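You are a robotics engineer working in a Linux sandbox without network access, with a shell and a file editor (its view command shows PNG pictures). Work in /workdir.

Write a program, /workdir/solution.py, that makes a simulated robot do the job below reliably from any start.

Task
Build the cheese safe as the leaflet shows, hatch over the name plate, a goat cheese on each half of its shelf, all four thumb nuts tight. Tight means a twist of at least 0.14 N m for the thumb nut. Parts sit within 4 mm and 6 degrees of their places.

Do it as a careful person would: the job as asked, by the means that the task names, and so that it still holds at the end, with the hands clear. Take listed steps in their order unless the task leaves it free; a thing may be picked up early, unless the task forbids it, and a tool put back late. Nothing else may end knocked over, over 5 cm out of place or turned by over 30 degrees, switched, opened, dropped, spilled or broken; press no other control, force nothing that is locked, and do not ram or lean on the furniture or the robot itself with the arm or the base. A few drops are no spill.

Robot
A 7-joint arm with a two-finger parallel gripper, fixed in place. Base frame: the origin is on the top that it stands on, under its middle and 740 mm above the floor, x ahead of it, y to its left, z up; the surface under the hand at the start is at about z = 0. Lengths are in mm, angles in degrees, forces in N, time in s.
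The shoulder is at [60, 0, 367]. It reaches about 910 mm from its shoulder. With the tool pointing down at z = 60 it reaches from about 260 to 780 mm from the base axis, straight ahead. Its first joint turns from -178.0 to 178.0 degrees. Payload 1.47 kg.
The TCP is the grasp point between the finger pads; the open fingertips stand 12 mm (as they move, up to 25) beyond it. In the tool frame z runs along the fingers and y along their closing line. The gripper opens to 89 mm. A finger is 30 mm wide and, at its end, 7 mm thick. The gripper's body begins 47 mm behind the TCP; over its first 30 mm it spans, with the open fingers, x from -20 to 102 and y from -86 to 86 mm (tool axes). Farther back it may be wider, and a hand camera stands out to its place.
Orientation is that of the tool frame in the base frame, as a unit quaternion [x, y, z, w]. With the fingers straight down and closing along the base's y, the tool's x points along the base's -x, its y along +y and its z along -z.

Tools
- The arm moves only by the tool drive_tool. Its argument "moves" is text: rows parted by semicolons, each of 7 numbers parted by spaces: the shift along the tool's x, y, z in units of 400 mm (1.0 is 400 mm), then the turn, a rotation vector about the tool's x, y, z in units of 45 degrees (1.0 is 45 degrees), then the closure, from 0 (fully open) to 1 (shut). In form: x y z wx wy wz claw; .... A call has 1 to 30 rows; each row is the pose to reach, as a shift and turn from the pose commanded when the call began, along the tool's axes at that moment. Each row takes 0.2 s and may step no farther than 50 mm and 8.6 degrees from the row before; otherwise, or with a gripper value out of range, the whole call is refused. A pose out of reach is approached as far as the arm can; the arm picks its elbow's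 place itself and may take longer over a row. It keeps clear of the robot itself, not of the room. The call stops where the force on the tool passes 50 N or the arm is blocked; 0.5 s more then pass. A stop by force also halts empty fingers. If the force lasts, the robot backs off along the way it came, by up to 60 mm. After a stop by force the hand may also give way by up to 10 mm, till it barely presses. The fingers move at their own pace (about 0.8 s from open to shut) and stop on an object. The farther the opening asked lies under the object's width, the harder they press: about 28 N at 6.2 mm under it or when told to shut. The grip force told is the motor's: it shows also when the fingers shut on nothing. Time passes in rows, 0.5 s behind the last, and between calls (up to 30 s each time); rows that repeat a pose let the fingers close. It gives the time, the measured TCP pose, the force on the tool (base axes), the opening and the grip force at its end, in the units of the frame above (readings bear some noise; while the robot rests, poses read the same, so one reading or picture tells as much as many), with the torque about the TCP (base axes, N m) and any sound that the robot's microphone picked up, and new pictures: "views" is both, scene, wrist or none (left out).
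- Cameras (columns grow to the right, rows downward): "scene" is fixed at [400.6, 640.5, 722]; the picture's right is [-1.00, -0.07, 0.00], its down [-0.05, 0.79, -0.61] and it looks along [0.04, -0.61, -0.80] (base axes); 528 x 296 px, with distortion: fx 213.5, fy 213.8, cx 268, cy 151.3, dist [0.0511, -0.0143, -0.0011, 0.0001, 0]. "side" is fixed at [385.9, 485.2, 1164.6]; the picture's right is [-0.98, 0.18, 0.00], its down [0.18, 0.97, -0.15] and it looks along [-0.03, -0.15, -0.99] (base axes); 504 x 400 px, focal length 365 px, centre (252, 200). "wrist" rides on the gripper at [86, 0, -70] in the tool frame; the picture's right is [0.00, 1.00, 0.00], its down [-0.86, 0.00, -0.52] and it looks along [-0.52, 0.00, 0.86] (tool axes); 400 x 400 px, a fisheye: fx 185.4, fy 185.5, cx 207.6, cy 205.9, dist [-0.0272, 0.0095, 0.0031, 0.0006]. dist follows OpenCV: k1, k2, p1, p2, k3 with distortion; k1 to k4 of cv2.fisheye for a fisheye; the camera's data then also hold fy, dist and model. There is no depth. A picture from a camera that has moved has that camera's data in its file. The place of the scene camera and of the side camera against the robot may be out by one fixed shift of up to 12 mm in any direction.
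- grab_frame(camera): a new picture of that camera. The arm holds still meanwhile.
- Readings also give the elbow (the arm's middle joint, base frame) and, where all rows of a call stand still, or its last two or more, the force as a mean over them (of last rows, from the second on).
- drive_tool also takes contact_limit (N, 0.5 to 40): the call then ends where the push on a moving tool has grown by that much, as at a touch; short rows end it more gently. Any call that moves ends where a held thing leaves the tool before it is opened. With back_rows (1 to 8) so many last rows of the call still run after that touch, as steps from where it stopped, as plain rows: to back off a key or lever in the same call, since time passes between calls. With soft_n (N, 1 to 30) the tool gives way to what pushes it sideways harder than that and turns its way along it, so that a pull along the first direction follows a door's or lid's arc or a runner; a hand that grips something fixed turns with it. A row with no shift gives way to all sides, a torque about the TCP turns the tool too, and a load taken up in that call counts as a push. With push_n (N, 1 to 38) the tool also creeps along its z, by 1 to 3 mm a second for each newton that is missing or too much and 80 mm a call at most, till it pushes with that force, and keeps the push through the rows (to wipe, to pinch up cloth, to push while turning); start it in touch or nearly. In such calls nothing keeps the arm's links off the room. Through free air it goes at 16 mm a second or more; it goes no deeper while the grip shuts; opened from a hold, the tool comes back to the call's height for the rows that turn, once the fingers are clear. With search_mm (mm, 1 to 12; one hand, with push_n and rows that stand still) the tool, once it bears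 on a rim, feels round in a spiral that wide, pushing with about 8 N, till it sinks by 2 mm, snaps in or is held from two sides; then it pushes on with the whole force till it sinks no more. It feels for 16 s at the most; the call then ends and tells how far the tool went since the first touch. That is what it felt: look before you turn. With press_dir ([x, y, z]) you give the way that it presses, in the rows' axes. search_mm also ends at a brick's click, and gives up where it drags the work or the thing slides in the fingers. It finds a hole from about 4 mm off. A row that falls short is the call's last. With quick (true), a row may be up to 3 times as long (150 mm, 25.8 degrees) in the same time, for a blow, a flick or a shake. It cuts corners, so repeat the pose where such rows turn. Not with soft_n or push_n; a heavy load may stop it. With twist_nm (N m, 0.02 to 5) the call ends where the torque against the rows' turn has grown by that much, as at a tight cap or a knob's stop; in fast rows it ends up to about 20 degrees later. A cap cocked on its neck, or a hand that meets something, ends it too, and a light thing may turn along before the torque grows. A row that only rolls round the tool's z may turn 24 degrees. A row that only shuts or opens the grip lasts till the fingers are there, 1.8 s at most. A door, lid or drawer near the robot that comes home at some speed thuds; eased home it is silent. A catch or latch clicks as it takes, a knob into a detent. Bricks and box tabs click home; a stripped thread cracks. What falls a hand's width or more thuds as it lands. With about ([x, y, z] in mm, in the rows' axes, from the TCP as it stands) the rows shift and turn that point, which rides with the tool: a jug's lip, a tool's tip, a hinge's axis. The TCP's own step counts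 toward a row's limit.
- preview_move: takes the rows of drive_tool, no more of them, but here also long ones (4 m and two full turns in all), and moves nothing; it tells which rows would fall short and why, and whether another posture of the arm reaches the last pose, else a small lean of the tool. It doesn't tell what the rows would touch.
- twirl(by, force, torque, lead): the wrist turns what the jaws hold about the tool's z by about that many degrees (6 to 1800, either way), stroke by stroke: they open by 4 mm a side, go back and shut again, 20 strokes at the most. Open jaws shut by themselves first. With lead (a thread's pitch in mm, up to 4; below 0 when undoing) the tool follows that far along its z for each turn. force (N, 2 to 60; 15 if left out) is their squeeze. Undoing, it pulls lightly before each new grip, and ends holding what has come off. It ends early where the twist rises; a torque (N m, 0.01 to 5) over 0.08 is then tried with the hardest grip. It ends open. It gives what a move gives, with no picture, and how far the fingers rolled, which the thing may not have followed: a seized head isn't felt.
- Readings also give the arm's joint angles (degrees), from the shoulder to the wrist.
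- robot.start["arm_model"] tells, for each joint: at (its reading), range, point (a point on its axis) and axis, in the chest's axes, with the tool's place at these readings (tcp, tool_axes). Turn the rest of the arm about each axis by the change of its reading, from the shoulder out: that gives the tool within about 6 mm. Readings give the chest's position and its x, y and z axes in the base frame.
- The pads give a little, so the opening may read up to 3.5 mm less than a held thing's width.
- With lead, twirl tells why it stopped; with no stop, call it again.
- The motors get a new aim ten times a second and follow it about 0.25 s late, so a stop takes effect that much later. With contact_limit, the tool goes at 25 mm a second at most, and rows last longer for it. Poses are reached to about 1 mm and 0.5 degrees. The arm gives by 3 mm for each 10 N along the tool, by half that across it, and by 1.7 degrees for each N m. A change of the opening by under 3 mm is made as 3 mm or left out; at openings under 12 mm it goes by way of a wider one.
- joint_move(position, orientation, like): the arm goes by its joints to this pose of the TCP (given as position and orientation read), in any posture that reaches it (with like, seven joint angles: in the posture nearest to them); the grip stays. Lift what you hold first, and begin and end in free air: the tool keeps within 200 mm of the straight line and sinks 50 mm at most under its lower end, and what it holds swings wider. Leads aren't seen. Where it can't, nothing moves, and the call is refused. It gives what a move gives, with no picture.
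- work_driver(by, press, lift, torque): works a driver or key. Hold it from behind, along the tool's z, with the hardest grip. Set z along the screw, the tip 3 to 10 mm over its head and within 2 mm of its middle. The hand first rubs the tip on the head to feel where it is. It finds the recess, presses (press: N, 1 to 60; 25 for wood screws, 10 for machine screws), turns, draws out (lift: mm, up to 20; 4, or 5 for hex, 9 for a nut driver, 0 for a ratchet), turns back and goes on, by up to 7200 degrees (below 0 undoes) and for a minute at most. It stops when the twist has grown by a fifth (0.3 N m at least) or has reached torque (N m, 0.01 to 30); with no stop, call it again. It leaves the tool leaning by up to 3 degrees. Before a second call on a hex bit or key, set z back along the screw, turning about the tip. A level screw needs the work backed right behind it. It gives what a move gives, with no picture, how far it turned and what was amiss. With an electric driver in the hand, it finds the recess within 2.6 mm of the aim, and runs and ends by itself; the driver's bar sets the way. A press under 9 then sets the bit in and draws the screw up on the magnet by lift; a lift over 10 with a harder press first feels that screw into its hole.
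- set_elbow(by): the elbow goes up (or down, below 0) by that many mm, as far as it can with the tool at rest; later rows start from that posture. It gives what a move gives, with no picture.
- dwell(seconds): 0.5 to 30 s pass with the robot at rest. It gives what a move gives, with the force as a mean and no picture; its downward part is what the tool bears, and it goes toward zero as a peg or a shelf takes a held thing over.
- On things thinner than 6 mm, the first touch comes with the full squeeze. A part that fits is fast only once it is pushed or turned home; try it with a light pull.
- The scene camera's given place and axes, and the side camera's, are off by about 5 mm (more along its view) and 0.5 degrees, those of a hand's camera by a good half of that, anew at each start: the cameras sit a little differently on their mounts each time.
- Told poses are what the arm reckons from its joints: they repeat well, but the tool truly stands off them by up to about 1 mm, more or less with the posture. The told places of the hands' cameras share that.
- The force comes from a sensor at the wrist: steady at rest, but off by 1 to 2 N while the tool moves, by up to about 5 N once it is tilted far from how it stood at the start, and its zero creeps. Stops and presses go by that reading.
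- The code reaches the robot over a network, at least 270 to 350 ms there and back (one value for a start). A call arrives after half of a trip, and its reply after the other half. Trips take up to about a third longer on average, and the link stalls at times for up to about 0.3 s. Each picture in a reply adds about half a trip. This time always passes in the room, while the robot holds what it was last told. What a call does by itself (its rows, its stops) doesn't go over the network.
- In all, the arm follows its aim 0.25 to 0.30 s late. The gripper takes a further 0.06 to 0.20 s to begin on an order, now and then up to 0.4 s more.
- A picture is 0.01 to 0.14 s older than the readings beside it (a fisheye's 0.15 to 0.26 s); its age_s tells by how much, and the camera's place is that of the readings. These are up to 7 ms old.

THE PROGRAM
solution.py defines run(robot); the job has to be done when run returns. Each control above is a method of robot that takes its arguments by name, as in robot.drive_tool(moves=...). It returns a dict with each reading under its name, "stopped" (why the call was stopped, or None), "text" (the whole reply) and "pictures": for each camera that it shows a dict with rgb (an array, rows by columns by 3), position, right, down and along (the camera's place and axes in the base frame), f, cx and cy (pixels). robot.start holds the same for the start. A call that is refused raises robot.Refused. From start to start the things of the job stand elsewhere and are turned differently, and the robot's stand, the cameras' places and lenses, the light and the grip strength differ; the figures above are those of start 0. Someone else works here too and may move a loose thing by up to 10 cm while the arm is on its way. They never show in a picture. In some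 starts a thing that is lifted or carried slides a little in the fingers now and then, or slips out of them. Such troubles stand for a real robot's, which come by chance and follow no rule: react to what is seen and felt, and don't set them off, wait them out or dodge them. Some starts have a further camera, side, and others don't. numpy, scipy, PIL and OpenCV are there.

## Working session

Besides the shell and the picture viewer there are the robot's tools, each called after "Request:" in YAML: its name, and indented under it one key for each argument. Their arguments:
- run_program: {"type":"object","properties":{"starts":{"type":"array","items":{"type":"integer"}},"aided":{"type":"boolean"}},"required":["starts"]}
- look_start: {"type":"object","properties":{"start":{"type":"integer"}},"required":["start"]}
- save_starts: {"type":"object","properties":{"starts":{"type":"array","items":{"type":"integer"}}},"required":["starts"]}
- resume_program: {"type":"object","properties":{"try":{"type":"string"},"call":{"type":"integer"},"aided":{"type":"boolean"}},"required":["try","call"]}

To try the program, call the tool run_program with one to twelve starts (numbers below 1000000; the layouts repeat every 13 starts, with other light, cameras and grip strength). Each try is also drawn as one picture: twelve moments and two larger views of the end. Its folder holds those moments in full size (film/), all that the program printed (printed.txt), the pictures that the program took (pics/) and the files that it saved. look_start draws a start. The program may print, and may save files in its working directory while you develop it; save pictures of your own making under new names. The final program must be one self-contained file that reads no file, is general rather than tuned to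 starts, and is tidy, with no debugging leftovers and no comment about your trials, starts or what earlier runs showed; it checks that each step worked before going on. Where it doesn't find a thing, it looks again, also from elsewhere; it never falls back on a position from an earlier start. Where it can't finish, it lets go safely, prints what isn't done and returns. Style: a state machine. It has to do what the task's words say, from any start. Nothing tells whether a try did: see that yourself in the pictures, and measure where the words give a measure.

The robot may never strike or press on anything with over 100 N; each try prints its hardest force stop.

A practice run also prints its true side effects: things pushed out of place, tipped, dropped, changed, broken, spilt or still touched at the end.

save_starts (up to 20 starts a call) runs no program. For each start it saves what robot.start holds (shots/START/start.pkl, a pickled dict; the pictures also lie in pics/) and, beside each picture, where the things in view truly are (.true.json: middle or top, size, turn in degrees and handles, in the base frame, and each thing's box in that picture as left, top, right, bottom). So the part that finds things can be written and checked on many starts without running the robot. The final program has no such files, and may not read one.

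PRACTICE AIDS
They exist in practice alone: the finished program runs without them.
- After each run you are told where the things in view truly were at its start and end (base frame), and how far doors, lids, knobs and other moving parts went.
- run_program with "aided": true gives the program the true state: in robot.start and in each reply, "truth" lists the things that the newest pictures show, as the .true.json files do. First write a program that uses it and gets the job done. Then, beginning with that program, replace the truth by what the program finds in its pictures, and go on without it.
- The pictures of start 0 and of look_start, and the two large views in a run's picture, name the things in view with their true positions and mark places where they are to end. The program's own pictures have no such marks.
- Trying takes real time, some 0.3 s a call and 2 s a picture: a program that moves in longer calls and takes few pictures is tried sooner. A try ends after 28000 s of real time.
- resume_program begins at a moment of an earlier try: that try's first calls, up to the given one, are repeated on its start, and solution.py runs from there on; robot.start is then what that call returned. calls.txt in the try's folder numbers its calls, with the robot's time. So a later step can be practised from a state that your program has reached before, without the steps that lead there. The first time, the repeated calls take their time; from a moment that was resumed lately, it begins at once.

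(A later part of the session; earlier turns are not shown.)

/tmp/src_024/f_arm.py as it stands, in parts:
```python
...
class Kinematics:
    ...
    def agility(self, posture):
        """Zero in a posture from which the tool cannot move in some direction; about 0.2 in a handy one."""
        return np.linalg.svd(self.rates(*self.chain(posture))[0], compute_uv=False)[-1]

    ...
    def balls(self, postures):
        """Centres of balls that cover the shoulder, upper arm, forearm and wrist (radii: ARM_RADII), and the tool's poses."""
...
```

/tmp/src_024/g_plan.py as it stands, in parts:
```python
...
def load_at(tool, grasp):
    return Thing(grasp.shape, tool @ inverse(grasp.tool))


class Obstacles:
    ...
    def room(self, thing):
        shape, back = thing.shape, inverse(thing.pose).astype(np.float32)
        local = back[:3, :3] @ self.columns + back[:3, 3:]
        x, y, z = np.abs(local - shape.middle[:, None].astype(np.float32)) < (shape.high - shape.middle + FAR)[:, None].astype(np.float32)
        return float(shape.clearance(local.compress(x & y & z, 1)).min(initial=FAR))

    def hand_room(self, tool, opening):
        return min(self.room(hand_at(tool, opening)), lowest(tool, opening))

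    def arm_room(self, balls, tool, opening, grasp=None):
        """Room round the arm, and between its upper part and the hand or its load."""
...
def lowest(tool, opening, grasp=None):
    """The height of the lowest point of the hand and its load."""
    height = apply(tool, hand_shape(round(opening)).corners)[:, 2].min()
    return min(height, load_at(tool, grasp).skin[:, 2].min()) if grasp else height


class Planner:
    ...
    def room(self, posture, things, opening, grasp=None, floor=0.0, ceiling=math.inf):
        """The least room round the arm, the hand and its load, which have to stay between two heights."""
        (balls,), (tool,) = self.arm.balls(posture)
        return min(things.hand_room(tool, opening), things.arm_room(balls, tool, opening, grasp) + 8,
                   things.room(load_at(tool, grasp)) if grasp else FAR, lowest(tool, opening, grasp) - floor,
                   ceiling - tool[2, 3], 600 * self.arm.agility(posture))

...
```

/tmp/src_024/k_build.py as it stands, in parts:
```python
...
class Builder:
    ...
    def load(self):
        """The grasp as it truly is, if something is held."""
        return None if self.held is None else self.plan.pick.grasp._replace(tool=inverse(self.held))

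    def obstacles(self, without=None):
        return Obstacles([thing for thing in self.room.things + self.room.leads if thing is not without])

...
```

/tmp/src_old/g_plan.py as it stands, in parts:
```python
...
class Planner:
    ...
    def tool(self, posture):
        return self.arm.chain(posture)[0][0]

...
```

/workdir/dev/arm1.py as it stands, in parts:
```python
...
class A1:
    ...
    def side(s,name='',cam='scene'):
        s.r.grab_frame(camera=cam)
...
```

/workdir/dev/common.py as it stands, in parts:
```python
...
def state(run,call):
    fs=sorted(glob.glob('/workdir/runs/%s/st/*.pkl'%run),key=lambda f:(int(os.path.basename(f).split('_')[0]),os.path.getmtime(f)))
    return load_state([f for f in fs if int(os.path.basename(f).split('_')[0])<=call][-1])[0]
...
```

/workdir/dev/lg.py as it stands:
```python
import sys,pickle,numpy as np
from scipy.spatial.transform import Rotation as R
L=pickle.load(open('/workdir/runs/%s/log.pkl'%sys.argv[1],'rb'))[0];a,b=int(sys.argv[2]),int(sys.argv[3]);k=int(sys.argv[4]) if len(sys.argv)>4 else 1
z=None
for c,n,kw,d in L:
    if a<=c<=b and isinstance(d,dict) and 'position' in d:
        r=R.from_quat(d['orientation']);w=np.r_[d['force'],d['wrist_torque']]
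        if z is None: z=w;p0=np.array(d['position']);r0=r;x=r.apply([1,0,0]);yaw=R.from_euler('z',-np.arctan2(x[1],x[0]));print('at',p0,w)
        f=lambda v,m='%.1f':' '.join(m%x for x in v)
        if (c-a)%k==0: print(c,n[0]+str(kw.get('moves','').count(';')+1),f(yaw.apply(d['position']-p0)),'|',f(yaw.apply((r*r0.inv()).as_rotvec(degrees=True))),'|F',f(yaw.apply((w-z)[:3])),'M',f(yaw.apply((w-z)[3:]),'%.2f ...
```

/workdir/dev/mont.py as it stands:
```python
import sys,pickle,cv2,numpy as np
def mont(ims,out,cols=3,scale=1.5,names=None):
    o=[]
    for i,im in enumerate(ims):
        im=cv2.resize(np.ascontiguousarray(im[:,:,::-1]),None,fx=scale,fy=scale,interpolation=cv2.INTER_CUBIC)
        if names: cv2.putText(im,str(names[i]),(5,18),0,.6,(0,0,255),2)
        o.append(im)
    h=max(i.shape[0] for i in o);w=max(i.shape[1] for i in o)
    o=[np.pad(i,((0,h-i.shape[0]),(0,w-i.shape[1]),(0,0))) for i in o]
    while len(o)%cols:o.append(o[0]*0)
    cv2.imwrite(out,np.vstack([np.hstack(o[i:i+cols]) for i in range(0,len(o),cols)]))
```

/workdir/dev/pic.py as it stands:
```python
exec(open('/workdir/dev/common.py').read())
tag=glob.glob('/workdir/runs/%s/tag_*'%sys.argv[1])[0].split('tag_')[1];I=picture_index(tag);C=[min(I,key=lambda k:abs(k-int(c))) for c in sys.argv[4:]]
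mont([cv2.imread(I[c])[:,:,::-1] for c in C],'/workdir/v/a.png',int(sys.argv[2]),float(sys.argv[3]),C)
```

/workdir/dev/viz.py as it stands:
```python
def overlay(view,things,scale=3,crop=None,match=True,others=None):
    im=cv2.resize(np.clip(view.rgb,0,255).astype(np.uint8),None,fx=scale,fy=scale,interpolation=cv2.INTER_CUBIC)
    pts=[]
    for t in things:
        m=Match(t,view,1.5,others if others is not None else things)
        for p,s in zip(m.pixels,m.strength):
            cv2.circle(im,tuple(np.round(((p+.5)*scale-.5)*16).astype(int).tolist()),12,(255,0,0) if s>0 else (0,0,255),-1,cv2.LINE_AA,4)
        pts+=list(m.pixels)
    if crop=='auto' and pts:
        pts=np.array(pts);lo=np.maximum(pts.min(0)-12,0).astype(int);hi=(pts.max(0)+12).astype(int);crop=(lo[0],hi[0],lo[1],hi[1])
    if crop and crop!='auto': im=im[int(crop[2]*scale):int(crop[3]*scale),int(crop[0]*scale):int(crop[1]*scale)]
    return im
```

```bash
cd /workdir; for s in 55 57 58 61 62 64; do echo == $s; grep -h "nut at\|twirl\|twist\|placed\|^[a-z]\|centre" runs/024_start$s/trace.txt | grep -v "stopped twirl the twist" | sed 's/^ *//' | awk '{ if ($2=="twirl") print $1,$2,$NF; else if ($2=="twist") print $1,$2,$3,$NF; else print substr($0,1,90)}' | tr '\n' ';' | cut -c1-1900; echo; done; grep -A24 -m1 "nut at" runs/024_start57/trace.txt | cut -c1-140
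```

```text
== 55
[165] centre 170;[206] nut at True 7.1 (2.47 -1.8 5.69) (0 0) (0.34 -0.1) 300 35;[238] nut at True 7.2 (1.67 -1.03 3.69) (-1.8 0) (-1.65 -0.08) 300 35;[266] twirl 3.17;[267] twirl 6.55;[269] twist 19.2 0.15);[270] twist 19.2 0.23);[273] placed nut 0.79 (0.83 -0.43 -1.02 -0.25 -0.19 0.03);[365] centre 170;[405] nut at True 6.11 (1.56 -0.11 3.3) (0 0) (0.93 1.06) 135 195;[433] twirl 3.23;[434] twirl 6.52;[436] twist 18.9 0.21);[439] placed nut 0.71 (-0.68 0.01 -0.25 0.32 0.02 -0.03);[500] centre 325;[540] nut at True 7.13 (0.73 -1.12 2.8) (0 0) (0.45 0.16) 10 325;[568] twirl 4.38;[569] twirl 6.58;[571] twist 18.9 0.19);[574] placed nut 0.62 (0.72 -0.38 -1.99 -0.34 -0.27 -0.07);[629] centre 170;[673] nut at True 7.14 (0.93 -0.9 6.7) (0 0) (0.25 -0.28) 115 5;[686] twirl 2.91;[687] twirl 5.91;[688] twirl 8.91;[689] twirl 12.01;[691] twist 18.9 0.02);[692] twist 18.9 0.02);[693] twist 18.9 0.02);[694] twist 18.9 0.02);[695] twist 18.9 0.03);[696] twist 18.9 0.03);[697] twist 18.9 0.02);[698] twist 18.9 0.02);tighten: the nut does not get tight;

== 57
[223] centre 200;[265] nut at True 5.91 (0.5 0.71 2.6) (0 0) (-0.6 0.04) 15 315;[293] twirl 3.51;[294] twirl 5.21;[296] twist 18.7 0.23);[299] placed nut 0.74 (-0.61 -1.27 -1.98 -0.35 0.12 -0.02);[355] centre 200;[396] nut at True 5.09 (1.91 1.21 2.89) (0 0) (-0.72 0.11) 35 295;[424] twirl 3.66;[425] twirl 6.07;[427] twist 18.7 0.22);[430] placed nut 0.81 (0.04 -1.11 -2.63 -0.52 -0.01 0);[484] centre 190;[527] nut at True 5.19 (2.52 2 4.09) (0 0) (0.27 0.39) 300 30;[555] twirl 3.03;[556] twirl 5.42;[558] twist 18.7 0.17);[561] placed nut 0.54 (0.46 0.12 -0.76 -0.1 -0.2 -0.04);[565] placed nut 0.73 (0.04 0.1 0.2 -0.09 0.02 -0.05);[652] centre 275;[696] nut at True 5.3 (4.73 1.97 3.67) (0 0) (0.53 0.49) 240 95;[724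] twirl 2.72;[725] twirl 6.03;[727] twist 19.2 0.18);

== 58
grasp: stopped in row 22: the held thing left the tool; the commanded pose is now the meas;[198] centre 245;[237] nut at True 7.47 (1.05 0.78 2.9) (0 0) (0.05 -0.04) 25 305;[265] twirl 3.64;[266] twirl 6.34;[268] twist 19.2 0.03);[269] twist 19.2 0.26);[272] placed nut 0.82 (0.96 0.44 -1.46 -0.12 -0.37 -0);[380] centre 70;[423] nut at True 5.73 (1.14 3.61 5.09) (0 0) (0.22 0.74) 310 20;[454] nut at True 7.37 (1.17 2.33 4.9) (-1.8 0) (-1.55 0.1) 310 20;[485] nut at True 7.53 (1.38 2.24 4.5) (0 -1.8) (0.09 -1.7) 310 20;[513] twirl 4.09;[514] twirl 5.38;[516] twist 19.2 0.22);[519] placed nut 0.78 (1.24 1.02 -1.85 0.26 -0.47 -0.01);[569] centre 175;[612] nut at True 3.84 (0.88 0.51 2.8) (0 0) (0.12 -0.31) 285 50;[640] twirl 1.71;[641] twirl 3.41;[642] twirl 4.12;[644] twist 18.8 0.23);[647] placed nut 0.8 (0.75 0.49 -1.58 0.03 -0.17 -0.03);[715] centre 275;[759] nut at True 5.6 (2.84 3.96 4.68) (0 0) (0.39 0.29) 270 65;

== 61
[179] centre 250;grasp: stopped in row 7: the held thing left the tool; the commanded pose is now the measu;grasp: the fingers met something at the nut;[304] centre 270;[344] nut at True 6.45 (2 1.5 4.4) (0 0) (-0.01 -0.1) 20 315;[375] nut at True 7.23 (1.8 1.1 3.7) (-1.8 0) (-1.69 0.05) 20 315;[406] nut at True 7.2 (1.8 0.9 3.9) (0 -1.8) (0.15 -1.77) 20 315;[434] twirl 2.8;[435] twirl 4.1;[436] twirl 4.26;[438] twist 19.2 0.21);[441] placed nut 0.81 (0.93 0.25 -1.59 -0.09 -0.31 -0.07);[494] centre 270;[534] nut at True 7.16 (0.9 1.91 2.9) (0 0) (0.34 0.8) 30 300;[565] nut at True 8.19 (1.8 1.81 4.4) (-1.8 0) (-1.81 0) 30 300;[593] twirl 2.84;[594] twirl 5.43;[595] twirl 6.22;[597] twist 19.2 0.23);[600] placed nut 0.8 (-0.08 1.33 -1.02 0.3 -0.02 -0.05);[691] centre 190;[732] nut at True 5.99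 (0.9 1.61 2.89) (0 0) (-0.14 0.51) 20 310;[760] twirl 3.15;[761] twirl 6.15;[763] twist 19.2 0.22);[766] placed nut 0.81 (-0.38 -1.14 -2.7 -0.38 -0.01 0.03);

== 62
[234] centre 185;[273] nut at True 7.07 (-0.64 0.77 2.6) (0 0) (-0.29 -0.52) 75 255;[305] nut at True 6.33 (-0.38 1.69 4.4) (-1.8 0) (-1.6 -0.02) 75 255;[336] nut at True 7.77 (-0.31 2.49 4) (0 -1.8) (0.01 -1.74) 75 255;[364] twirl 2.84;[365] twirl 6.54;[367] twist 19.2 0.22);[370] placed nut 0.8 (-0.6 0.59 -1.34 0.13 0.29 -0.1);grasp: stopped in row 5: the held thing left the tool; the commanded pose is now the measu;grasp: the arm does not take up the planned posture;[518] centre 310;[559] nut at True 7.13 (-0.74 0.87 2.8) (0 0) (-0.03 -0.01) 95 235;[591] nut at True 5.82 (0.1 -0.09 2.7) (-1.8 0) (-1.94 0.41) 95 235;[619] twirl 2.43;[620] twirl 5.81;[622] twist 18.9 0.19);[625] placed nut 0.8 (-0.4 0.33 -0.71 0.16 0.17 -0.02);[717] centre 310;[759] nut at True 6.06 (-0.94 1.17 3.1) (0 0) (-0.53 0.07) 105 225;[787] twirl 3.27;[788] twirl 6.78;[790] twist 19.2 0.07);[791] twist 19.2 0.34);[794] placed nut 0.78 (-1.55 0.28 -2.2 0.19 0.42 -0.01);

== 64
[170] centre 125;[211] nut at True 6.69 (1.98 1.99 5.2) (0 0) (-0.41 0.14) 25 305;[239] twirl 2.9;[240] twirl 5.3;[241] twirl 5.72;[243] twist 18.7 0.17);[244] twist 18.7 0.24);[247] placed nut 0.79 (0.13 1.13 -1.26 0.46 -0.01 -0.06);[339] centre 245;[378] nut at True 7.43 (1.57 1.14 2.79) (0 0) (0.22 0.24) 45 285;[406] twirl 1.67;[407] twirl 5.26;[409] twist 19.2 0.22);[412] placed nut 0.78 (-0.22 1.57 -1.62 0.41 0.13 -0.06);[502] centre 180;[545] nut at True 5.98 (1.99 0.71 2.79) (0 0) (-0.18 0.52) 280 50;[573] twirl 3.28;[574] twirl 6.8;[576] twist 19.7 0);[577] twist 19.7 0.19);[580] placed nut 0.73 (0.58 1.13 -2.36 0.39 -0.28 -0.03);[671] centre 270;[714]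 nut at True 6.03 (1.42 1.56 2.99) (0 0) (-0.08 0.05) 270 60;[742] twirl 2.45;[743] twirl 4.95;[744] twirl 5.26;[746] twist 18.7 0.2);

  [265] nut at True 5.91 (0.5 0.71 2.6) (0 0) (-0.6 0.04) 15 315
  [267] pull 2
  [268] screw 5.76 (0.5 1.01 2.9) (-0.07 0.04 0.02) (-0.57 0.1) True
  [270] pull 1.8
  [271] screw 5.53 (1.3 0.71 3.1) (-0.02 0.01 0.02) (-0.44 0.17) True
  [273] pull 1.9
  [274] screw 5.12 (1.2 0.51 2.8) (-0.02 0.02 0.01) (-0.26 0.23) True
  [276] pull 2.2
  [277] screw 5.31 (1.99 0.71 4.5) (0.02 0.04 0.01) (-0.11 0.27) True
  [279] pull 2
  [280] screw 5.16 (2.19 1.21 4.9) (0 0.06 0.01) (0.09 0.29) True
  [282] pull 2.9
  [283] screw 4.72 (-0.3 0.41 3.1) (0.02 0.08 0.02) (0.42 0.47) True
  [285] pull 0.8
  [286] screw 4.27 (-1.71 -0.49 3.5) (0.09 0.1 0.02) (0.1 0.44) False
  [288] pull 2.7
  [289] screw 4.4 (-1.31 -0.29 3.7) (0.01 0.04 0.01) (-0.08 0.47) True
  [290] pull 2.7
TIGHTEN call 292 t 523 cpu 99
  [293] twirl (297.27 -400.67 207.8) (-18.6 12.2 -41.3 126.5 10.7 45.5 148) (-0.9 -0.2 0.1 0.02 -0.13 0) 3.51
  [294] stopped twirl the twist at the wrist rose to the torque asked for
  [294] twirl (298.7 -401.48 206.1) (-5.4 16.1 -55 126.4 17.8 46.1 124.6) (-0.5 -0.1 -0.1 0.01 -0.08 0) 5.21
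  [296] twist 18.7 (-0.4 -0.2 0.1 0 -0.01 0.23)
RELEASE call 296 t 654 cpu 99
CHECK call 298 t 657 cpu 99
```

```bash
cd /workdir; f(){ awk -v a=$2 -v b=$3 '{n=$1; gsub(/[\[\]]/,"",n); if (n+0>=a && n+0<=b) print}' runs/024_start$1/trace.txt | sed 's/^ *//' | cut -c1-${4:-120}; }; f 55 673 690 200; for a in "55 206 266" "58 423 513" "62 273 364"; do echo; f $a | awk '{ if ($2=="pull") printf "p%s ",$3; else if ($2=="screw") printf "h%s/%s ",$3,$6; else printf "\n%s %s %s: ",$2,$3,$5}'; done; python dev/lg.py 024_start55 686 687 | cut -c1-700
```

```text
[673] nut at True 7.14 (0.93 -0.9 6.7) (0 0) (0.25 -0.28) 115 5
[675] pull 5.8
[676] screw 7.13 (0.35 0.22 3.7) (0.02 0.07 0.02) (0.37 -0.44) True
[678] pull 5.8
[679] screw 6.96 (0.3 -1.27 3.6) (0.03 0.06 0.02) (0.44 -0.5) True
[681] pull 2.5
[682] screw 5.95 (0.21 -0.07 3.6) (0.01 0.01 0.01) (0.47 -0.53) True
[683] pull 2.5
[686] twirl (209.72 -56.98 209.92) (-7.8 -20.1 -10.7 158 175.4 -41.7 146.7) (0.6 -0.2 -0.2 0.02 0.1 0) 2.91
[687] twirl (209.42 -56.88 206.92) (-8.4 -19.8 -9.8 158.4 175.3 -41 146.9) (0.8 -0.3 -0.2 0.05 0.14 0.01) 5.91
[688] twirl (209.72 -56.56 203.92) (-7.4 -19.8 -10.1 158.9 174.7 -40.1 148.9) (0.5 -0.2 0 0.03 0.09 -0.01) 8.91
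[689] twirl (209.92 -56.65 200.82) (-7 -19.2 -10.3 159 174.6 -39.5 149.9) (0.4 -0.4 0.5 0.05 0.06 0.01) 12.01


nut at 7.1: p1.7 h7.16/3.59) p1.59 h7.13/3.69) p1.98 h6.74/2.71) p3.38 h7.02/4.4) p3.78 h6.81/3.6) p3.89 h6.75/3.59) p1.69 h6.66/3.5) p3.08 h6.64/3.8) p1.19 
nut at 7.2: p1.2 h7.32/3.79) p3.59 h7.32/3.59) p1 h6.69/1.2) p0.8 h6.87/3.79) p2.29 h6.57/2.4) p2.39 h6.36/2.6) p1 h6.33/3.49) p1.99 h6.18/2.7) p2.09 
twirl (425.19 208.95): 

nut at 5.73: p2.5 h6.13/4.7) p2.5 h5.96/3.1) p2.8 h5.87/3.7) p2.2 h5.88/3) p0.39 h5.26/1.81) p2.3 h5.62/4.4) p0.3 h5.15/2) p1.1 h5.87/5.8) p1.2 
nut at 7.37: p-0.7 h6.89/1.8) p1.5 h7.19/3.19) p1.3 h7.29/3.6) p1.6 h7.02/3.09) p2.89 h6.58/1.71) p3 h6.17/1.7) p0.89 h5.67/1.9) p0.8 h5.58/3.7) p0.6 
nut at 7.53: p2.2 h7.98/4.9) p2.3 h7.8/2.6) p0.01 h7.35/2.19) p3.09 h7.78/4.6) p1.99 h6.56/2.51) p2.29 h7.26/4.61) p0.5 h6.82/2.1) p1.51 h7.25/5.29) p1.51 
twirl (430.84 209.71): 

nut at 7.07: p1.7 h6.99/3.1) p0 h6.39/2) p1.7 h7.15/5.5) p2.7 h6.43/3.8) p1.7 h6.34/5.1) p2.9 h6.35/4.3) p2.5 h6.06/3.9) p1.7 h5.97/5.1) p1.5 
nut at 6.33: p1.9 h6.58/4.2) p2.2 h6.82/4.3) p1.2 h6.23/1.3) p-0 h6.33/3.8) p1.2 h5.64/0.9) p-0.1 h5.98/4.7) p2.4 h6.2/4.6) p2.8 h6.08/3.7) p0.2 
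nut at 7.77: p1.8 h7.93/3.9) p1.9 h7.63/3.9) p1.3 h7.19/2.8) p1.3 h7.16/3.1) p1.4 h6.87/2.8) p1.7 h6.6/2.7) p1.3 h6.43/2.8) p1.8 h6.13/2.5) p1.6 
twirl (487.69 209.6): at [210.5 -56.8 209.4] [ 0.6  -0.2  -0.2   0.02  0.1   0.  ]
686 t1 0.0 0.0 0.0 | 0.0 0.0 0.0 |F 0.0 0.0 0.0 M 0.00 0.00 0.00 28.3 
687 t1 -0.3 0.2 -3.0 | -0.3 0.2 0.4 |F 0.2 -0.2 0.0 M 0.04 0.03 0.01 28.3 
```

View /workdir/runs/024_start55/film.png

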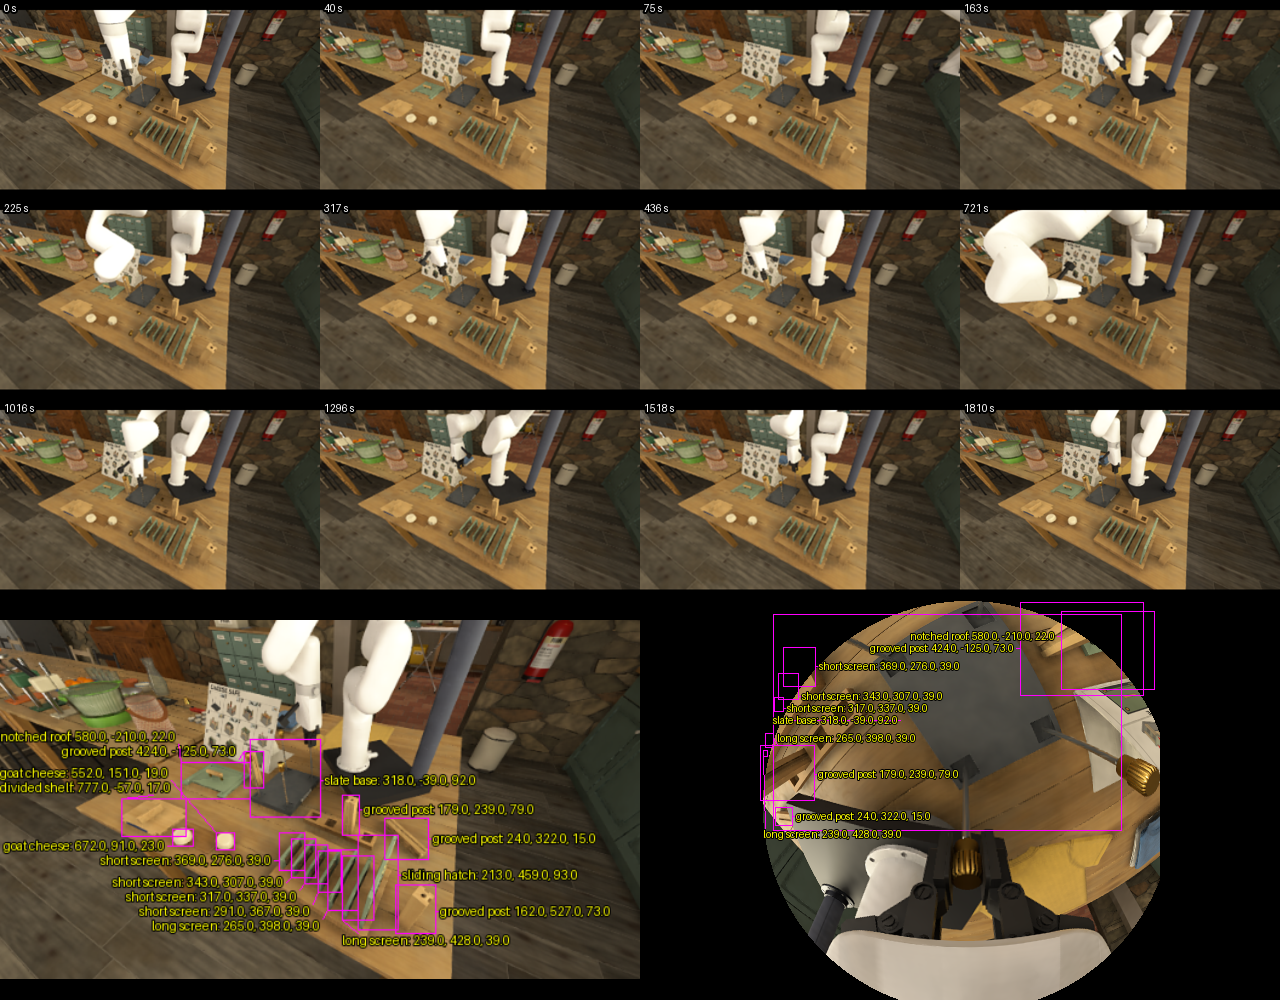

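```bash
cd /workdir; cat > dev/t67.py <<'E'
import pickle,sys,numpy as np
for run in sys.argv[1:]:
    L=pickle.load(open('/workdir/runs/%s/log.pkl'%run,'rb'))[0];t=0;q=None
    for c,n,kw,d in L:
        if not isinstance(d,dict) or 'clock' not in d: continue
        if n=='twirl': print(run[-2:],c,'%.0fs'%(d['clock']-t),d.get('fingers rolled'),d.get('strokes'),'J7',q[6],d['joint angles'][6],'J5',q[4],d['joint angles'][4],d['opening'],(d['stopped'] or '')[:30],d.get('heard',''))
        t=d['clock'];q=d['joint angles']
E
python dev/t67.py 024_start55 024_start57 024_start58 024_start61; python - <<'E'
import pickle
L=pickle.load(open('/workdir/runs/024_start55/log.pkl','rb'))[0]
print([d['text'] for c,n,kw,d in L if c==687][0])
E
python dev/lg.py 024_start55 672 686
```

```text
55 266 69s 1070.0 7 J7 168.2 157.4 J5 -0.5 1.4 28.3  
55 267 72s 773.0 8 J7 157.4 -13.8 J5 1.4 -1.2 28.9 the twist at the wrist rose to 
55 433 61s 910.0 6 J7 146.8 157.9 J5 23.6 22.3 28.3  
55 434 75s 903.0 8 J7 157.9 13.7 J5 22.3 4.4 28.3 the twist at the wrist rose to 
55 568 70s 1120.0 7 J7 130.7 175.1 J5 37.4 32.8 28.9  
55 569 55s 671.0 6 J7 175.1 122.5 J5 32.8 20.0 28.3 the twist at the wrist rose to 
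55 686 66s 470.0 8 J7 166.6 146.7 J5 169.0 175.4 28.3  
55 687 60s 361.0 7 J7 146.7 146.9 J5 175.4 175.3 28.3  
55 688 65s 360.0 8 J7 146.9 148.9 J5 175.3 174.7 28.3  
55 689 67s 421.0 8 J7 148.9 149.9 J5 174.7 174.6 28.3  
57 293 60s 890.0 6 J7 161.0 148.0 J5 6.2 10.7 28.3  
57 294 68s 889.0 7 J7 148.0 124.6 J5 10.7 17.8 28.9 the twist at the wrist rose to 
57 424 61s 940.0 6 J7 143.3 175.4 J5 25.2 36.7 28.3  
57 425 68s 849.0 7 J7 175.4 115.4 J5 36.7 21.0 28.3 the twist at the wrist rose to 
57 555 59s 890.0 6 J7 165.3 155.0 J5 0.2 1.1 28.9  
57 556 76s 926.0 8 J7 155.0 -29.4 J5 1.1 1.7 28.9 the twist at the wrist rose to 
57 724 70s 1110.0 7 J7 132.6 175.5 J5 61.6 47.4 28.3  
57 725 72s 712.0 8 J7 175.5 37.4 J5 47.4 3.3 28.9 the twist at the wrist rose to 
58 265 69s 1110.0 7 J7 151.8 175.4 J5 17.1 27.6 28.3  
58 266 64s 722.0 7 J7 175.4 15.6 J5 27.6 7.2 28.8 the twist at the wrist rose to 
58 513 70s 1070.0 7 J7 165.7 154.5 J5 0.7 2.3 28.3  
58 514 65s 745.0 7 J7 154.5 -40.3 J5 2.3 -0.1 28.8 the twist at the wrist rose to 
58 640 59s 890.0 6 J7 163.7 156.1 J5 3.8 1.7 28.3  
58 641 60s 900.0 6 J7 156.1 157.4 J5 1.7 0.7 28.3  
58 642 21s 10.0 2 J7 157.4 5.4 J5 0.7 0.3 28.3 the twist at the wrist rose to 
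61 434 60s 920.0 6 J7 146.7 164.9 J5 30.2 33.2 28.9  
61 435 60s 900.0 6 J7 164.9 165.8 J5 33.2 33.0 28.9  
61 436 20s 1.0 2 J7 165.8 6.7 J5 33.0 13.1 28.9 the twist at the wrist rose to 
61 593 60s 880.0 6 J7 167.5 147.8 J5 -0.8 -0.9 28.9  
61 594 60s 900.0 6 J7 147.8 148.3 J5 -0.9 -1.2 28.9  
61 595 22s 30.0 2 J7 148.3 -44.2 J5 -1.2 -2.3 28.9 the twist at the wrist rose to 
61 760 61s 940.0 6 J7 139.3 175.4 J5 29.0 34.9 28.9  
61 761 68s 848.0 7 J7 175.4 118.4 J5 34.9 22.2 28.9 the twist at the wrist rose to 
clock: 1662.0
position: [210.2, -56.7, 206.4]
orientation: [0.986, 0.166, 0.002, -0.001]
force: [0.8, -0.3, -0.2]
mean force: [0.77, -0.4, -0.12]
wrist_torque: [0.05, 0.14, 0.01]
opening: 28.3
finger_force: 0.1
joint angles: [-8.4, -19.8, -9.8, 158.4, 175.3, -41.0, 146.9]
elbow: [9.0, -0.9, 659.9]
chest position: [0.1, -0.1, 367.1]
chest axes: [[1.0, 0.0, 0.0], [0.0, 1.0, 0.0], [0.0, 0.0, 1.0]]
fingers rolled: 361.0
strokes: 7
at [210.4 -56.5 212.9] [ 0.3  -0.5  -0.2   0.08  0.1   0.02]
672 d1 0.0 0.0 0.0 | 0.0 0.0 0.0 |F 0.0 0.0 0.0 M 0.00 0.00 0.00 19.2 
673 d1 0.0 0.0 0.0 | 0.0 0.0 0.0 |F 0.9 0.8 6.3 M 0.03 -0.03 0.00 19.2 
674 d7 0.0 0.0 -0.1 | 0.3 0.1 -39.6 |F -0.2 0.1 3.3 M 0.04 -0.01 0.00 19.2 
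675 d1 0.0 0.0 -0.1 | 0.1 0.1 -39.6 |F -1.4 -1.2 -6.2 M 0.03 0.02 0.00 19.2 
676 d1 0.0 0.0 -0.1 | 0.3 0.1 -39.6 |F 0.8 0.2 2.5 M 0.03 0.03 0.00 19.2 
677 d7 -0.1 -0.1 -0.3 | 0.5 0.2 -79.8 |F 1.3 0.2 3.2 M 0.03 -0.01 0.00 19.2 
678 d1 -0.1 -0.1 -0.3 | 0.5 0.2 -79.8 |F -0.7 -1.0 -6.2 M 0.03 0.02 -0.02 19.2 
679 d1 -0.1 -0.2 -0.3 | 0.6 0.2 -79.8 |F 0.3 -0.2 -0.4 M 0.04 -0.00 -0.01 19.2 
680 d7 -0.2 -0.1 -0.4 | 0.9 0.1 -119.6 |F 0.1 0.0 3.2 M 0.00 0.04 -0.01 19.2 
681 d1 -0.2 -0.1 -0.4 | 0.9 0.1 -119.6 |F -0.6 -0.8 -2.9 M 0.01 0.06 -0.02 19.2 
682 d1 -0.2 -0.1 -0.4 | 0.9 0.1 -119.6 |F 0.5 -0.0 2.8 M 0.04 0.03 -0.02 19.2 
683 d1 -0.2 -0.1 -0.4 | 0.9 0.1 -119.6 |F -0.4 -0.6 -2.9 M 0.03 0.05 -0.02 19.2 
684 d1 -0.2 -0.1 -0.4 | 0.9 0.1 -119.6 |F 0.8 0.1 2.7 M 0.03 0.05 -0.01 19.2 
685 d1 -0.2 -0.1 -0.4 | 0.9 0.1 -119.6 |F 0.7 -0.1 2.6 M 0.05 0.04 0.01 19.2 
686 t1 -0.3 0.1 -3.5 | 0.2 -0.3 -109.7 |F 0.0 -0.4 0.0 M 0.04 0.05 -0.02 28.3 
```

```bash
cd /workdir; cat > dev/t68.py <<'E'
exec(open('/workdir/dev/common.py').read())
import re
for run in sys.argv[1:]:
    T=open('/workdir/runs/%s/trace.txt'%run).read().split('\n');i=next(i for i,l in enumerate(T) if 'no free way' in l)
    print('\n'.join(l[:130] for l in T[i-5:i+2]))
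    call=int(T[i+1].split()[2]);b=state(run,call);pl=b.planner;O=b.obstacles();op=b.arm.opening
    def parts(q):
        (balls,),(tool,)=pl.arm.balls(q); return np.array([O.hand_room(tool,op),O.arm_room(balls,tool,op,b.load)+8,O.room(load_at(tool,b.load)) if b.load else 60,lowest(tool,op,b.load),600*pl.arm.agility(q)]).round(),tool[:3,3].round(),tool[:3,2].round(2),q.round()
    print(*parts(b.arm.posture),op)
E
python dev/t68.py 024_start52 024_start59 024_start60
```

```text
  [61] leads cheese ((0.35 (463 359 19)) (0.28 (435 471 19)) (0.03 (588 619 19)) (0.03 (345 576 19)) (0.07 (610 -379 19)))
  [61] leads nut ((0.78 (295 490 9)) (0.77 (567 341 9)) (0.73 (411 343 10)) (0.77 (283 422 9)) (0.22 (419 -409 9)) (0.34 (460 -396
INSPECT call 61 t 73 cpu 49
  [72] refind post 0.75 (209.3 73.7 74) (1.1 0.3)
INSPECT call 72 t 122 cpu 50
inspect: no free way for the arm
RECOVER call 72 t 122 cpu 64
[ 35.  71.  60. 188. 225.] [250.  97. 205.] [-0.3  -0.17 -0.94] [  64.  -28.  -38.  159.  -17.   66. -167.] 88.7
  [861] grip 48 0 (0.2 0.2 -0.3 -0.03 0.03 0)
grasp: the fingers do not hold the cheese
RECOVER call 861 t 1455 cpu 129
CHOOSE call 864 t 1464 cpu 129
LOCATE call 864 t 1464 cpu 130
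locate: no free way for the arm
RECOVER call 864 t 1464 cpu 139
[ 60.  85.  60. 186.   7.] [722.  70. 212.] [-0.2   0.01 -0.98] [ 6. 72. -1. 21.  3. 99. 97.] 64.1
SEEK call 577 t 944 cpu 113
  [583] refind base 0.78 (363.2 -112.3 94.1) (0.6 0.2)
  [583] refind cheese 0.11 (337.6 -150.1 118.3) (5.2 2.1)
the cheese is lost from sight
SURVEY call 583 t 952 cpu 114
survey: no free way for the arm
RECOVER call 644 t 1032 cpu 124
[ 60.  51.  60. 310. 180.] [-131.  527.  325.] [ 0.25  0.09 -0.97] [ 79.  24.  45.  93. -33.  75. 113.] 88.8
```

```bash
cd /workdir; g(){ grep -v "^[A-Z]* call\|rest True\|carrier\|in hand\|last look\|facing\|leads\|fixture" runs/024_start$1/trace.txt | sed 's/^ *//' | cut -c1-125; }; g 60 | sed -n '/plan long screen/,$p' | head -24; echo; g 59 | sed -n '/plan shelf/,$p' | head -24;  grep -c refused runs/024_*/trace.txt | tr '\n' ' ' | sed 's/runs.024_start//g; s/.trace.txt//g'; grep -h "refused\|astray" runs/024_*/trace.txt | cut -c1-130 | head -20
```

```text
[453] plan long screen lower back screen cost 4.1 (40 0 76 180 0 0) (313 -75 24)
[460] grip 8.1 23.7 (0 0 -0.1 0.01 -0.02 0)
[509] seat True height 1.6 (0.05 1.38 0.35 0.79 0.52 0.14) (-0.5 -0.4 6.4)
[513] placed long screen 0.9 (-0.5 0.64 0.73 -0.1 -0.03 -0.08)
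[521] refind shelf 0.86 (848.5 -174.2 16) (0.9 0.2)
[521] plan shelf None cost 4.4 (10.36 0 31.02 173.03 -0 -49.61) (240 -280 0)
grasp: the shelf is not where it was
[533] refind shelf 0.89 (872.1 -219.1 15.8) (50.7 0.3)
locate: the shelf cannot be taken as it lies
no part of this step can be taken
skipped shelf
[538] refind cheese 0.86 (697.8 -76.3 14.5) (1.5 2.8)
[538] plan cheese left cheese cost 2.5 (-0 0 27.21 173.87 46.59 0) (336 -148 100)
[547] grip 49.7 3 (-0.1 -0.2 0.3 0.02 0 0)
[564] seat True height -1.5 (-0.05 -0.01 -0 -0.05 0.12 0) (0.1 -0.2 0.1)
[568] placed cheese 0 (-0 0 0 0 0 0)
[572] placed cheese 0.07 (1.02 -1.27 0.11 0.03 0.02 -0)
check: the left cheese is not in its place
[577] refind base 0.79 (363.1 -112.6 93.9) (0.2 0.1)
[583] refind base 0.78 (363.2 -112.3 94.1) (0.6 0.2)
[583] refind cheese 0.11 (337.6 -150.1 118.3) (5.2 2.1)
the cheese is lost from sight
survey: no free way for the arm
[712] refind cheese 0.05 (74.1 462.9 19.2) (8.7 2.3)

[711] plan shelf None cost 4.2 (7.9 0 30.06 176.07 -0 -37.42) (200 -240 0)
[718] grip 79.9 27.5 (0.3 0.1 -0.4 -0.09 -0.02 0.03)
[725] refused (-85 -26 -11 109 -8 92 -6) (-108 -45 -22 101 -22 122 -26)
[727] refused (-108 -45 -22 101 -22 122 -26) (-85 -31 -16 125 -3 95 7)
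[739] seat True height 2.6 (0.02 -0.17 -0.02 -0.28 -0.12 0) (0 -0.1 2.1)
[747] refind shelf 0.9 (204.9 -243.2 16.6) (1.3 0.9)
[747] plan shelf shelf cost 1.8 (0 0 38 127.28 -127.28 -0) (441 -46 90)
[754] grip 12 28 (0 -0.1 0 -0.02 0.01 0)
[792] seat True height -2.3 (-0.7 -0.23 0 -0.13 0.54 -0) (1.1 0.9 5.9)
[796] placed shelf 0.85 (-0.04 -0.16 -1.58 -0.36 0.35 0.08)
[804] refind cheese 0.8 (606.5 -4.9 14) (1.1 4)
[804] plan cheese right cheese cost 3.3 (4.41 0 29.97 179.01 -0 -18.82) (410 -14 98)
[814] grip 49.7 4.3 (-0.1 -0.1 -0.3 0 -0.01 0)
[841] seat True height 0.1 (0.03 -0.01 0 -0.02 -0.06 0) (-0.1 -0 0.9)
[845] placed cheese 0.64 (0.13 0.52 -0.31 0.01 -0.06 -0)
[851] refind cheese 0.88 (713.6 71.9 19.2) (1 3.3)
[851] plan cheese left cheese cost 3.3 (0 -4.41 29.97 -120.95 120.95 12.71) (473 -79 98)
[861] grip 48 0 (0.2 0.2 -0.3 -0.03 0.03 0)
grasp: the fingers do not hold the cheese
locate: no free way for the arm
locate: no free way for the arm
locate: no free way for the arm
locate: no free way for the arm
locate: no free way for the arm
52:0 54:0 55:1 56:0 57:0 58:2 59:3 60:0 61:0 62:5 63:0 64:0   [638] refused (12 -15 -8 139 57 19 50) (2 -27 -19 143 114 -11 105)
  [293] refused (-45 13 -11 119 -59 -27 -58) (-46 13 -9 111 -28 12 19)
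  [339] refused (-96 19 5 172 -35 -42 166) (-105 13 14 143 -20 -4 63)
  [340] astray True (-122.9 15.5 27.9 138.7 -54.6 -0.1 91.2) (-105 13 14 143 -20 -4 63)
  [154] refused (16 -66 -9 145 119 -61 -18) (14 -88 -12 148 95 -59 19)
  [725] refused (-85 -26 -11 109 -8 92 -6) (-108 -45 -22 101 -22 122 -26)
  [727] refused (-108 -45 -22 101 -22 122 -26) (-85 -31 -16 125 -3 95 7)
  [449] refused (-109 18 64 169 1 -26 -105) (-119 39 69 170 2 -30 -93)
  [451] refused (-119 39 69 170 2 -30 -93) (-129 59 73 172 4 -34 -81)
  [452] astray True (-119.1 43.8 58.3 170.1 -27.4 -37.1 -50.4) (-129 59 73 172 4 -34 -81)
  [453] refused (-119 44 58 170 -27 -37 -50) (-129 59 73 172 4 -34 -81)
  [454] astray True (-119 43.6 58.4 170.1 -27.4 -37.1 -50.2) (-129 59 73 172 4 -34 -81)
  [455] refused (-119 44 58 170 -27 -37 -50) (-129 59 73 172 4 -34 -81)
  [456] astray True (-119 43.5 58.2 170.2 -27.5 -37.3 -50.2) (-129 59 73 172 4 -34 -81)
  [458] refused (-138 56 81 164 8 -41 -91) (-129 59 73 172 4 -34 -81)
  [459] astray True (-94.9 30.9 34.2 166.7 -46 -48.3 -26) (-129 59 73 172 4 -34 -81)
```

```bash
cd /workdir; python dev/lg.py 024_start59 854 864; python - <<'E'
import pickle
L=pickle.load(open('/workdir/runs/024_start59/log.pkl','rb'))[0]
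for c,n,kw,d in L:
    if 853<=c<=864 and 'position' in d: print(c,n,d['position'],d['joint angles'],d['opening'],d['finger_force'])
E
grep -h "\] grip" runs/024_start{54,60,63,59}/trace.txt | awk '$3>45 && $3<60' ; cat dev/crop.py | head -20; python dev/pic.py 024_start59 3 1 848 851 856
```

```text
at [724.2  70.3 213.5] [-0.1   0.6   0.4  -0.08 -0.03  0.02]
854 j1 0.0 0.0 0.0 | 0.0 0.0 0.0 |F 0.0 0.0 0.0 M 0.00 0.00 0.00 64.1 
855 d8 0.7 -0.3 -139.6 | -0.3 -0.2 0.0 |F -0.4 -0.3 0.0 M 0.07 -0.07 0.02 64.1 
857 d1 -0.8 -0.1 -143.7 | -0.8 -0.0 0.1 |F -0.3 -0.4 -0.3 M 0.07 -0.07 0.01 64.1 
858 d9 -0.8 -6.8 -179.2 | -0.8 -0.0 0.1 |F -0.3 -0.5 -0.1 M 0.09 -0.07 0.02 64.1 
859 d1 -0.8 -6.7 -179.1 | -0.8 -0.0 0.1 |F -0.4 -0.5 -0.1 M 0.09 -0.08 0.02 55.2 
860 d1 -0.8 -6.7 -179.1 | -0.8 -0.0 0.1 |F -0.6 -0.5 0.1 M 0.11 -0.12 0.03 51.1 
861 d1 -0.8 -6.7 -179.1 | -0.8 -0.0 0.1 |F -0.5 -0.3 -0.4 M 0.06 -0.10 0.02 48.0 
862 d1 -0.8 -6.7 -179.1 | -0.8 -0.0 0.1 |F -0.6 -0.4 -0.1 M 0.08 -0.11 0.02 48.0 
863 d1 -0.8 -6.7 -179.1 | -0.8 -0.0 0.1 |F -0.2 -0.2 0.1 M 0.06 -0.06 0.02 64.1 
864 d27 0.3 -1.5 -0.7 | -0.8 -0.0 0.1 |F -0.5 -0.1 -0.3 M 0.02 -0.09 0.02 64.1 
853 joint_move [733.9, 74.8, 170.5] [6.4, 58.8, -0.9, 52.3, 1.8, 74.3, 95.9] 64.1 0.2
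854 joint_move [724.2, 70.3, 213.5] [5.6, 65.7, -0.7, 32.0, 2.4, 92.8, 96.6] 64.1 0.1
855 drive_tool [723.9, 69.6, 73.9] [5.8, 73.2, -1.2, 41.2, 3.0, 76.5, 95.9] 64.1 0.0
857 drive_tool [724.1, 71.1, 69.8] [5.8, 75.3, -1.1, 37.9, 3.0, 78.2, 96.0] 64.1 0.0
858 drive_tool [717.4, 71.3, 34.3] [6.0, 76.3, -1.2, 41.9, 3.2, 73.1, 95.8] 64.1 0.1
859 drive_tool [717.5, 71.3, 34.4] [6.0, 76.3, -1.2, 42.0, 3.2, 73.1, 95.8] 55.2 0.0
860 drive_tool [717.5, 71.3, 34.4] [6.0, 76.3, -1.2, 42.0, 3.2, 73.1, 95.8] 51.1 0.0
861 drive_tool [717.5, 71.3, 34.4] [6.0, 76.3, -1.2, 42.0, 3.2, 73.1, 95.9] 48.0 0.0
862 drive_tool [717.5, 71.3, 34.4] [6.0, 76.3, -1.2, 42.0, 3.2, 73.1, 95.9] 48.0 0.2
863 drive_tool [717.5, 71.3, 34.4] [6.0, 76.3, -1.2, 42.0, 3.2, 73.1, 95.8] 64.1 0.1
864 drive_tool [722.7, 70.0, 212.8] [5.5, 71.8, -0.9, 21.0, 2.7, 98.6, 96.7] 64.1 0.2
  [842] grip 49.2 1.7 (0.1 0.2 0.2 -0.02 -0.01 -0.01)
  [882] grip 48.3 0.9 (0.2 -0.2 0.2 0.01 0 0)
  [547] grip 49.7 3 (-0.1 -0.2 0.3 0.02 0 0)
  [646] grip 49.6 5.9 (-0.1 0.2 -0.2 -0.01 0.04 0)
  [682] grip 49 1.3 (0 0 0.1 -0.01 0 0)
  [814] grip 49.7 4.3 (-0.1 -0.1 -0.3 0 -0.01 0)
  [861] grip 48 0 (0.2 0.2 -0.3 -0.03 0.03 0)
# crops round the fingers: crop.py RUN calls...
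exec(open('/workdir/dev/common.py').read())
ims=[];lab=[]
for a in sys.argv[1:]:
    if 'start' in a: tag=glob.glob('/workdir/runs/%s/tag_*'%a)[0].split('tag_')[1];I=picture_index(tag);run=a;continue
    c=min(I,key=lambda k:abs(k-int(a)));ims.append(cv2.resize(cv2.imread(I[c])[170:300,140:275,::-1],None,fx=2,fy=2,interpolation=cv2.INTER_CUBIC));lab.append(run[-2:]+':%d'%c)
mont(ims,'/workdir/v/a.png',6,1,lab)
```

View /workdir/v/a.png

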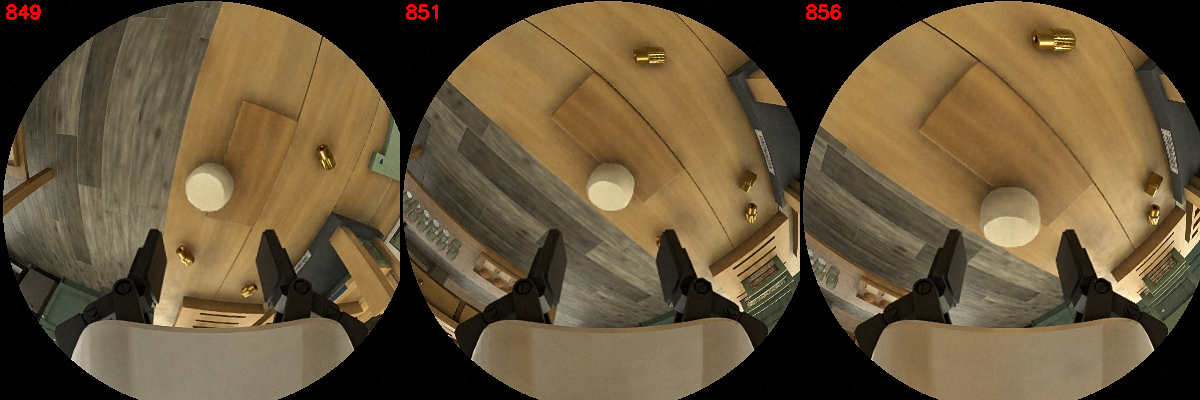

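```bash
cd /workdir; python - <<'E'
import pickle,json,glob
for s,c0 in ((59,856),(54,838),(54,878),(63,642),(63,678),(59,809)):
    L=pickle.load(open('/workdir/runs/024_start%d/log.pkl'%s,'rb'))[0]
    print(s,[(d['opening'],d['finger_force']) for c,n,kw,d in L if c0<=c<=c0+6 and 'position' in d and d['opening']<57])
sz=set()
for f in glob.glob('/workdir/shots/*/pics/*side.true.json')+glob.glob('/workdir/shots/*/pics/*scene.true.json'):
    for t in json.load(open(f)):
        if 'cheese' in t['name']: sz.add(str(t.get('size')))
print(sz)
E
```

```text
59 [(55.2, 0.0), (51.1, 0.0), (48.0, 0.0), (48.0, 0.2)]
54 [(54.3, 0.0), (51.3, 0.1), (49.2, 1.7), (49.2, 1.0), (49.2, 1.5)]
54 [(54.9, 0.0), (51.6, 0.0), (48.3, 0.9), (48.3, 1.6), (48.3, 0.7)]
63 [(54.4, 0.0), (51.3, 0.3), (49.6, 5.9), (49.6, 5.5), (49.6, 5.2)]
63 [(55.1, 0.1), (51.3, 0.0), (49.0, 1.3), (49.0, 1.9), (49.0, 1.4)]
59 [(54.5, 0.1), (51.1, 0.2), (49.7, 4.3), (49.7, 4.9)]Traceback (most recent call last):
  File "<stdin>", line 8, in <module>
TypeError: string indices must be integers, not 'str'
```

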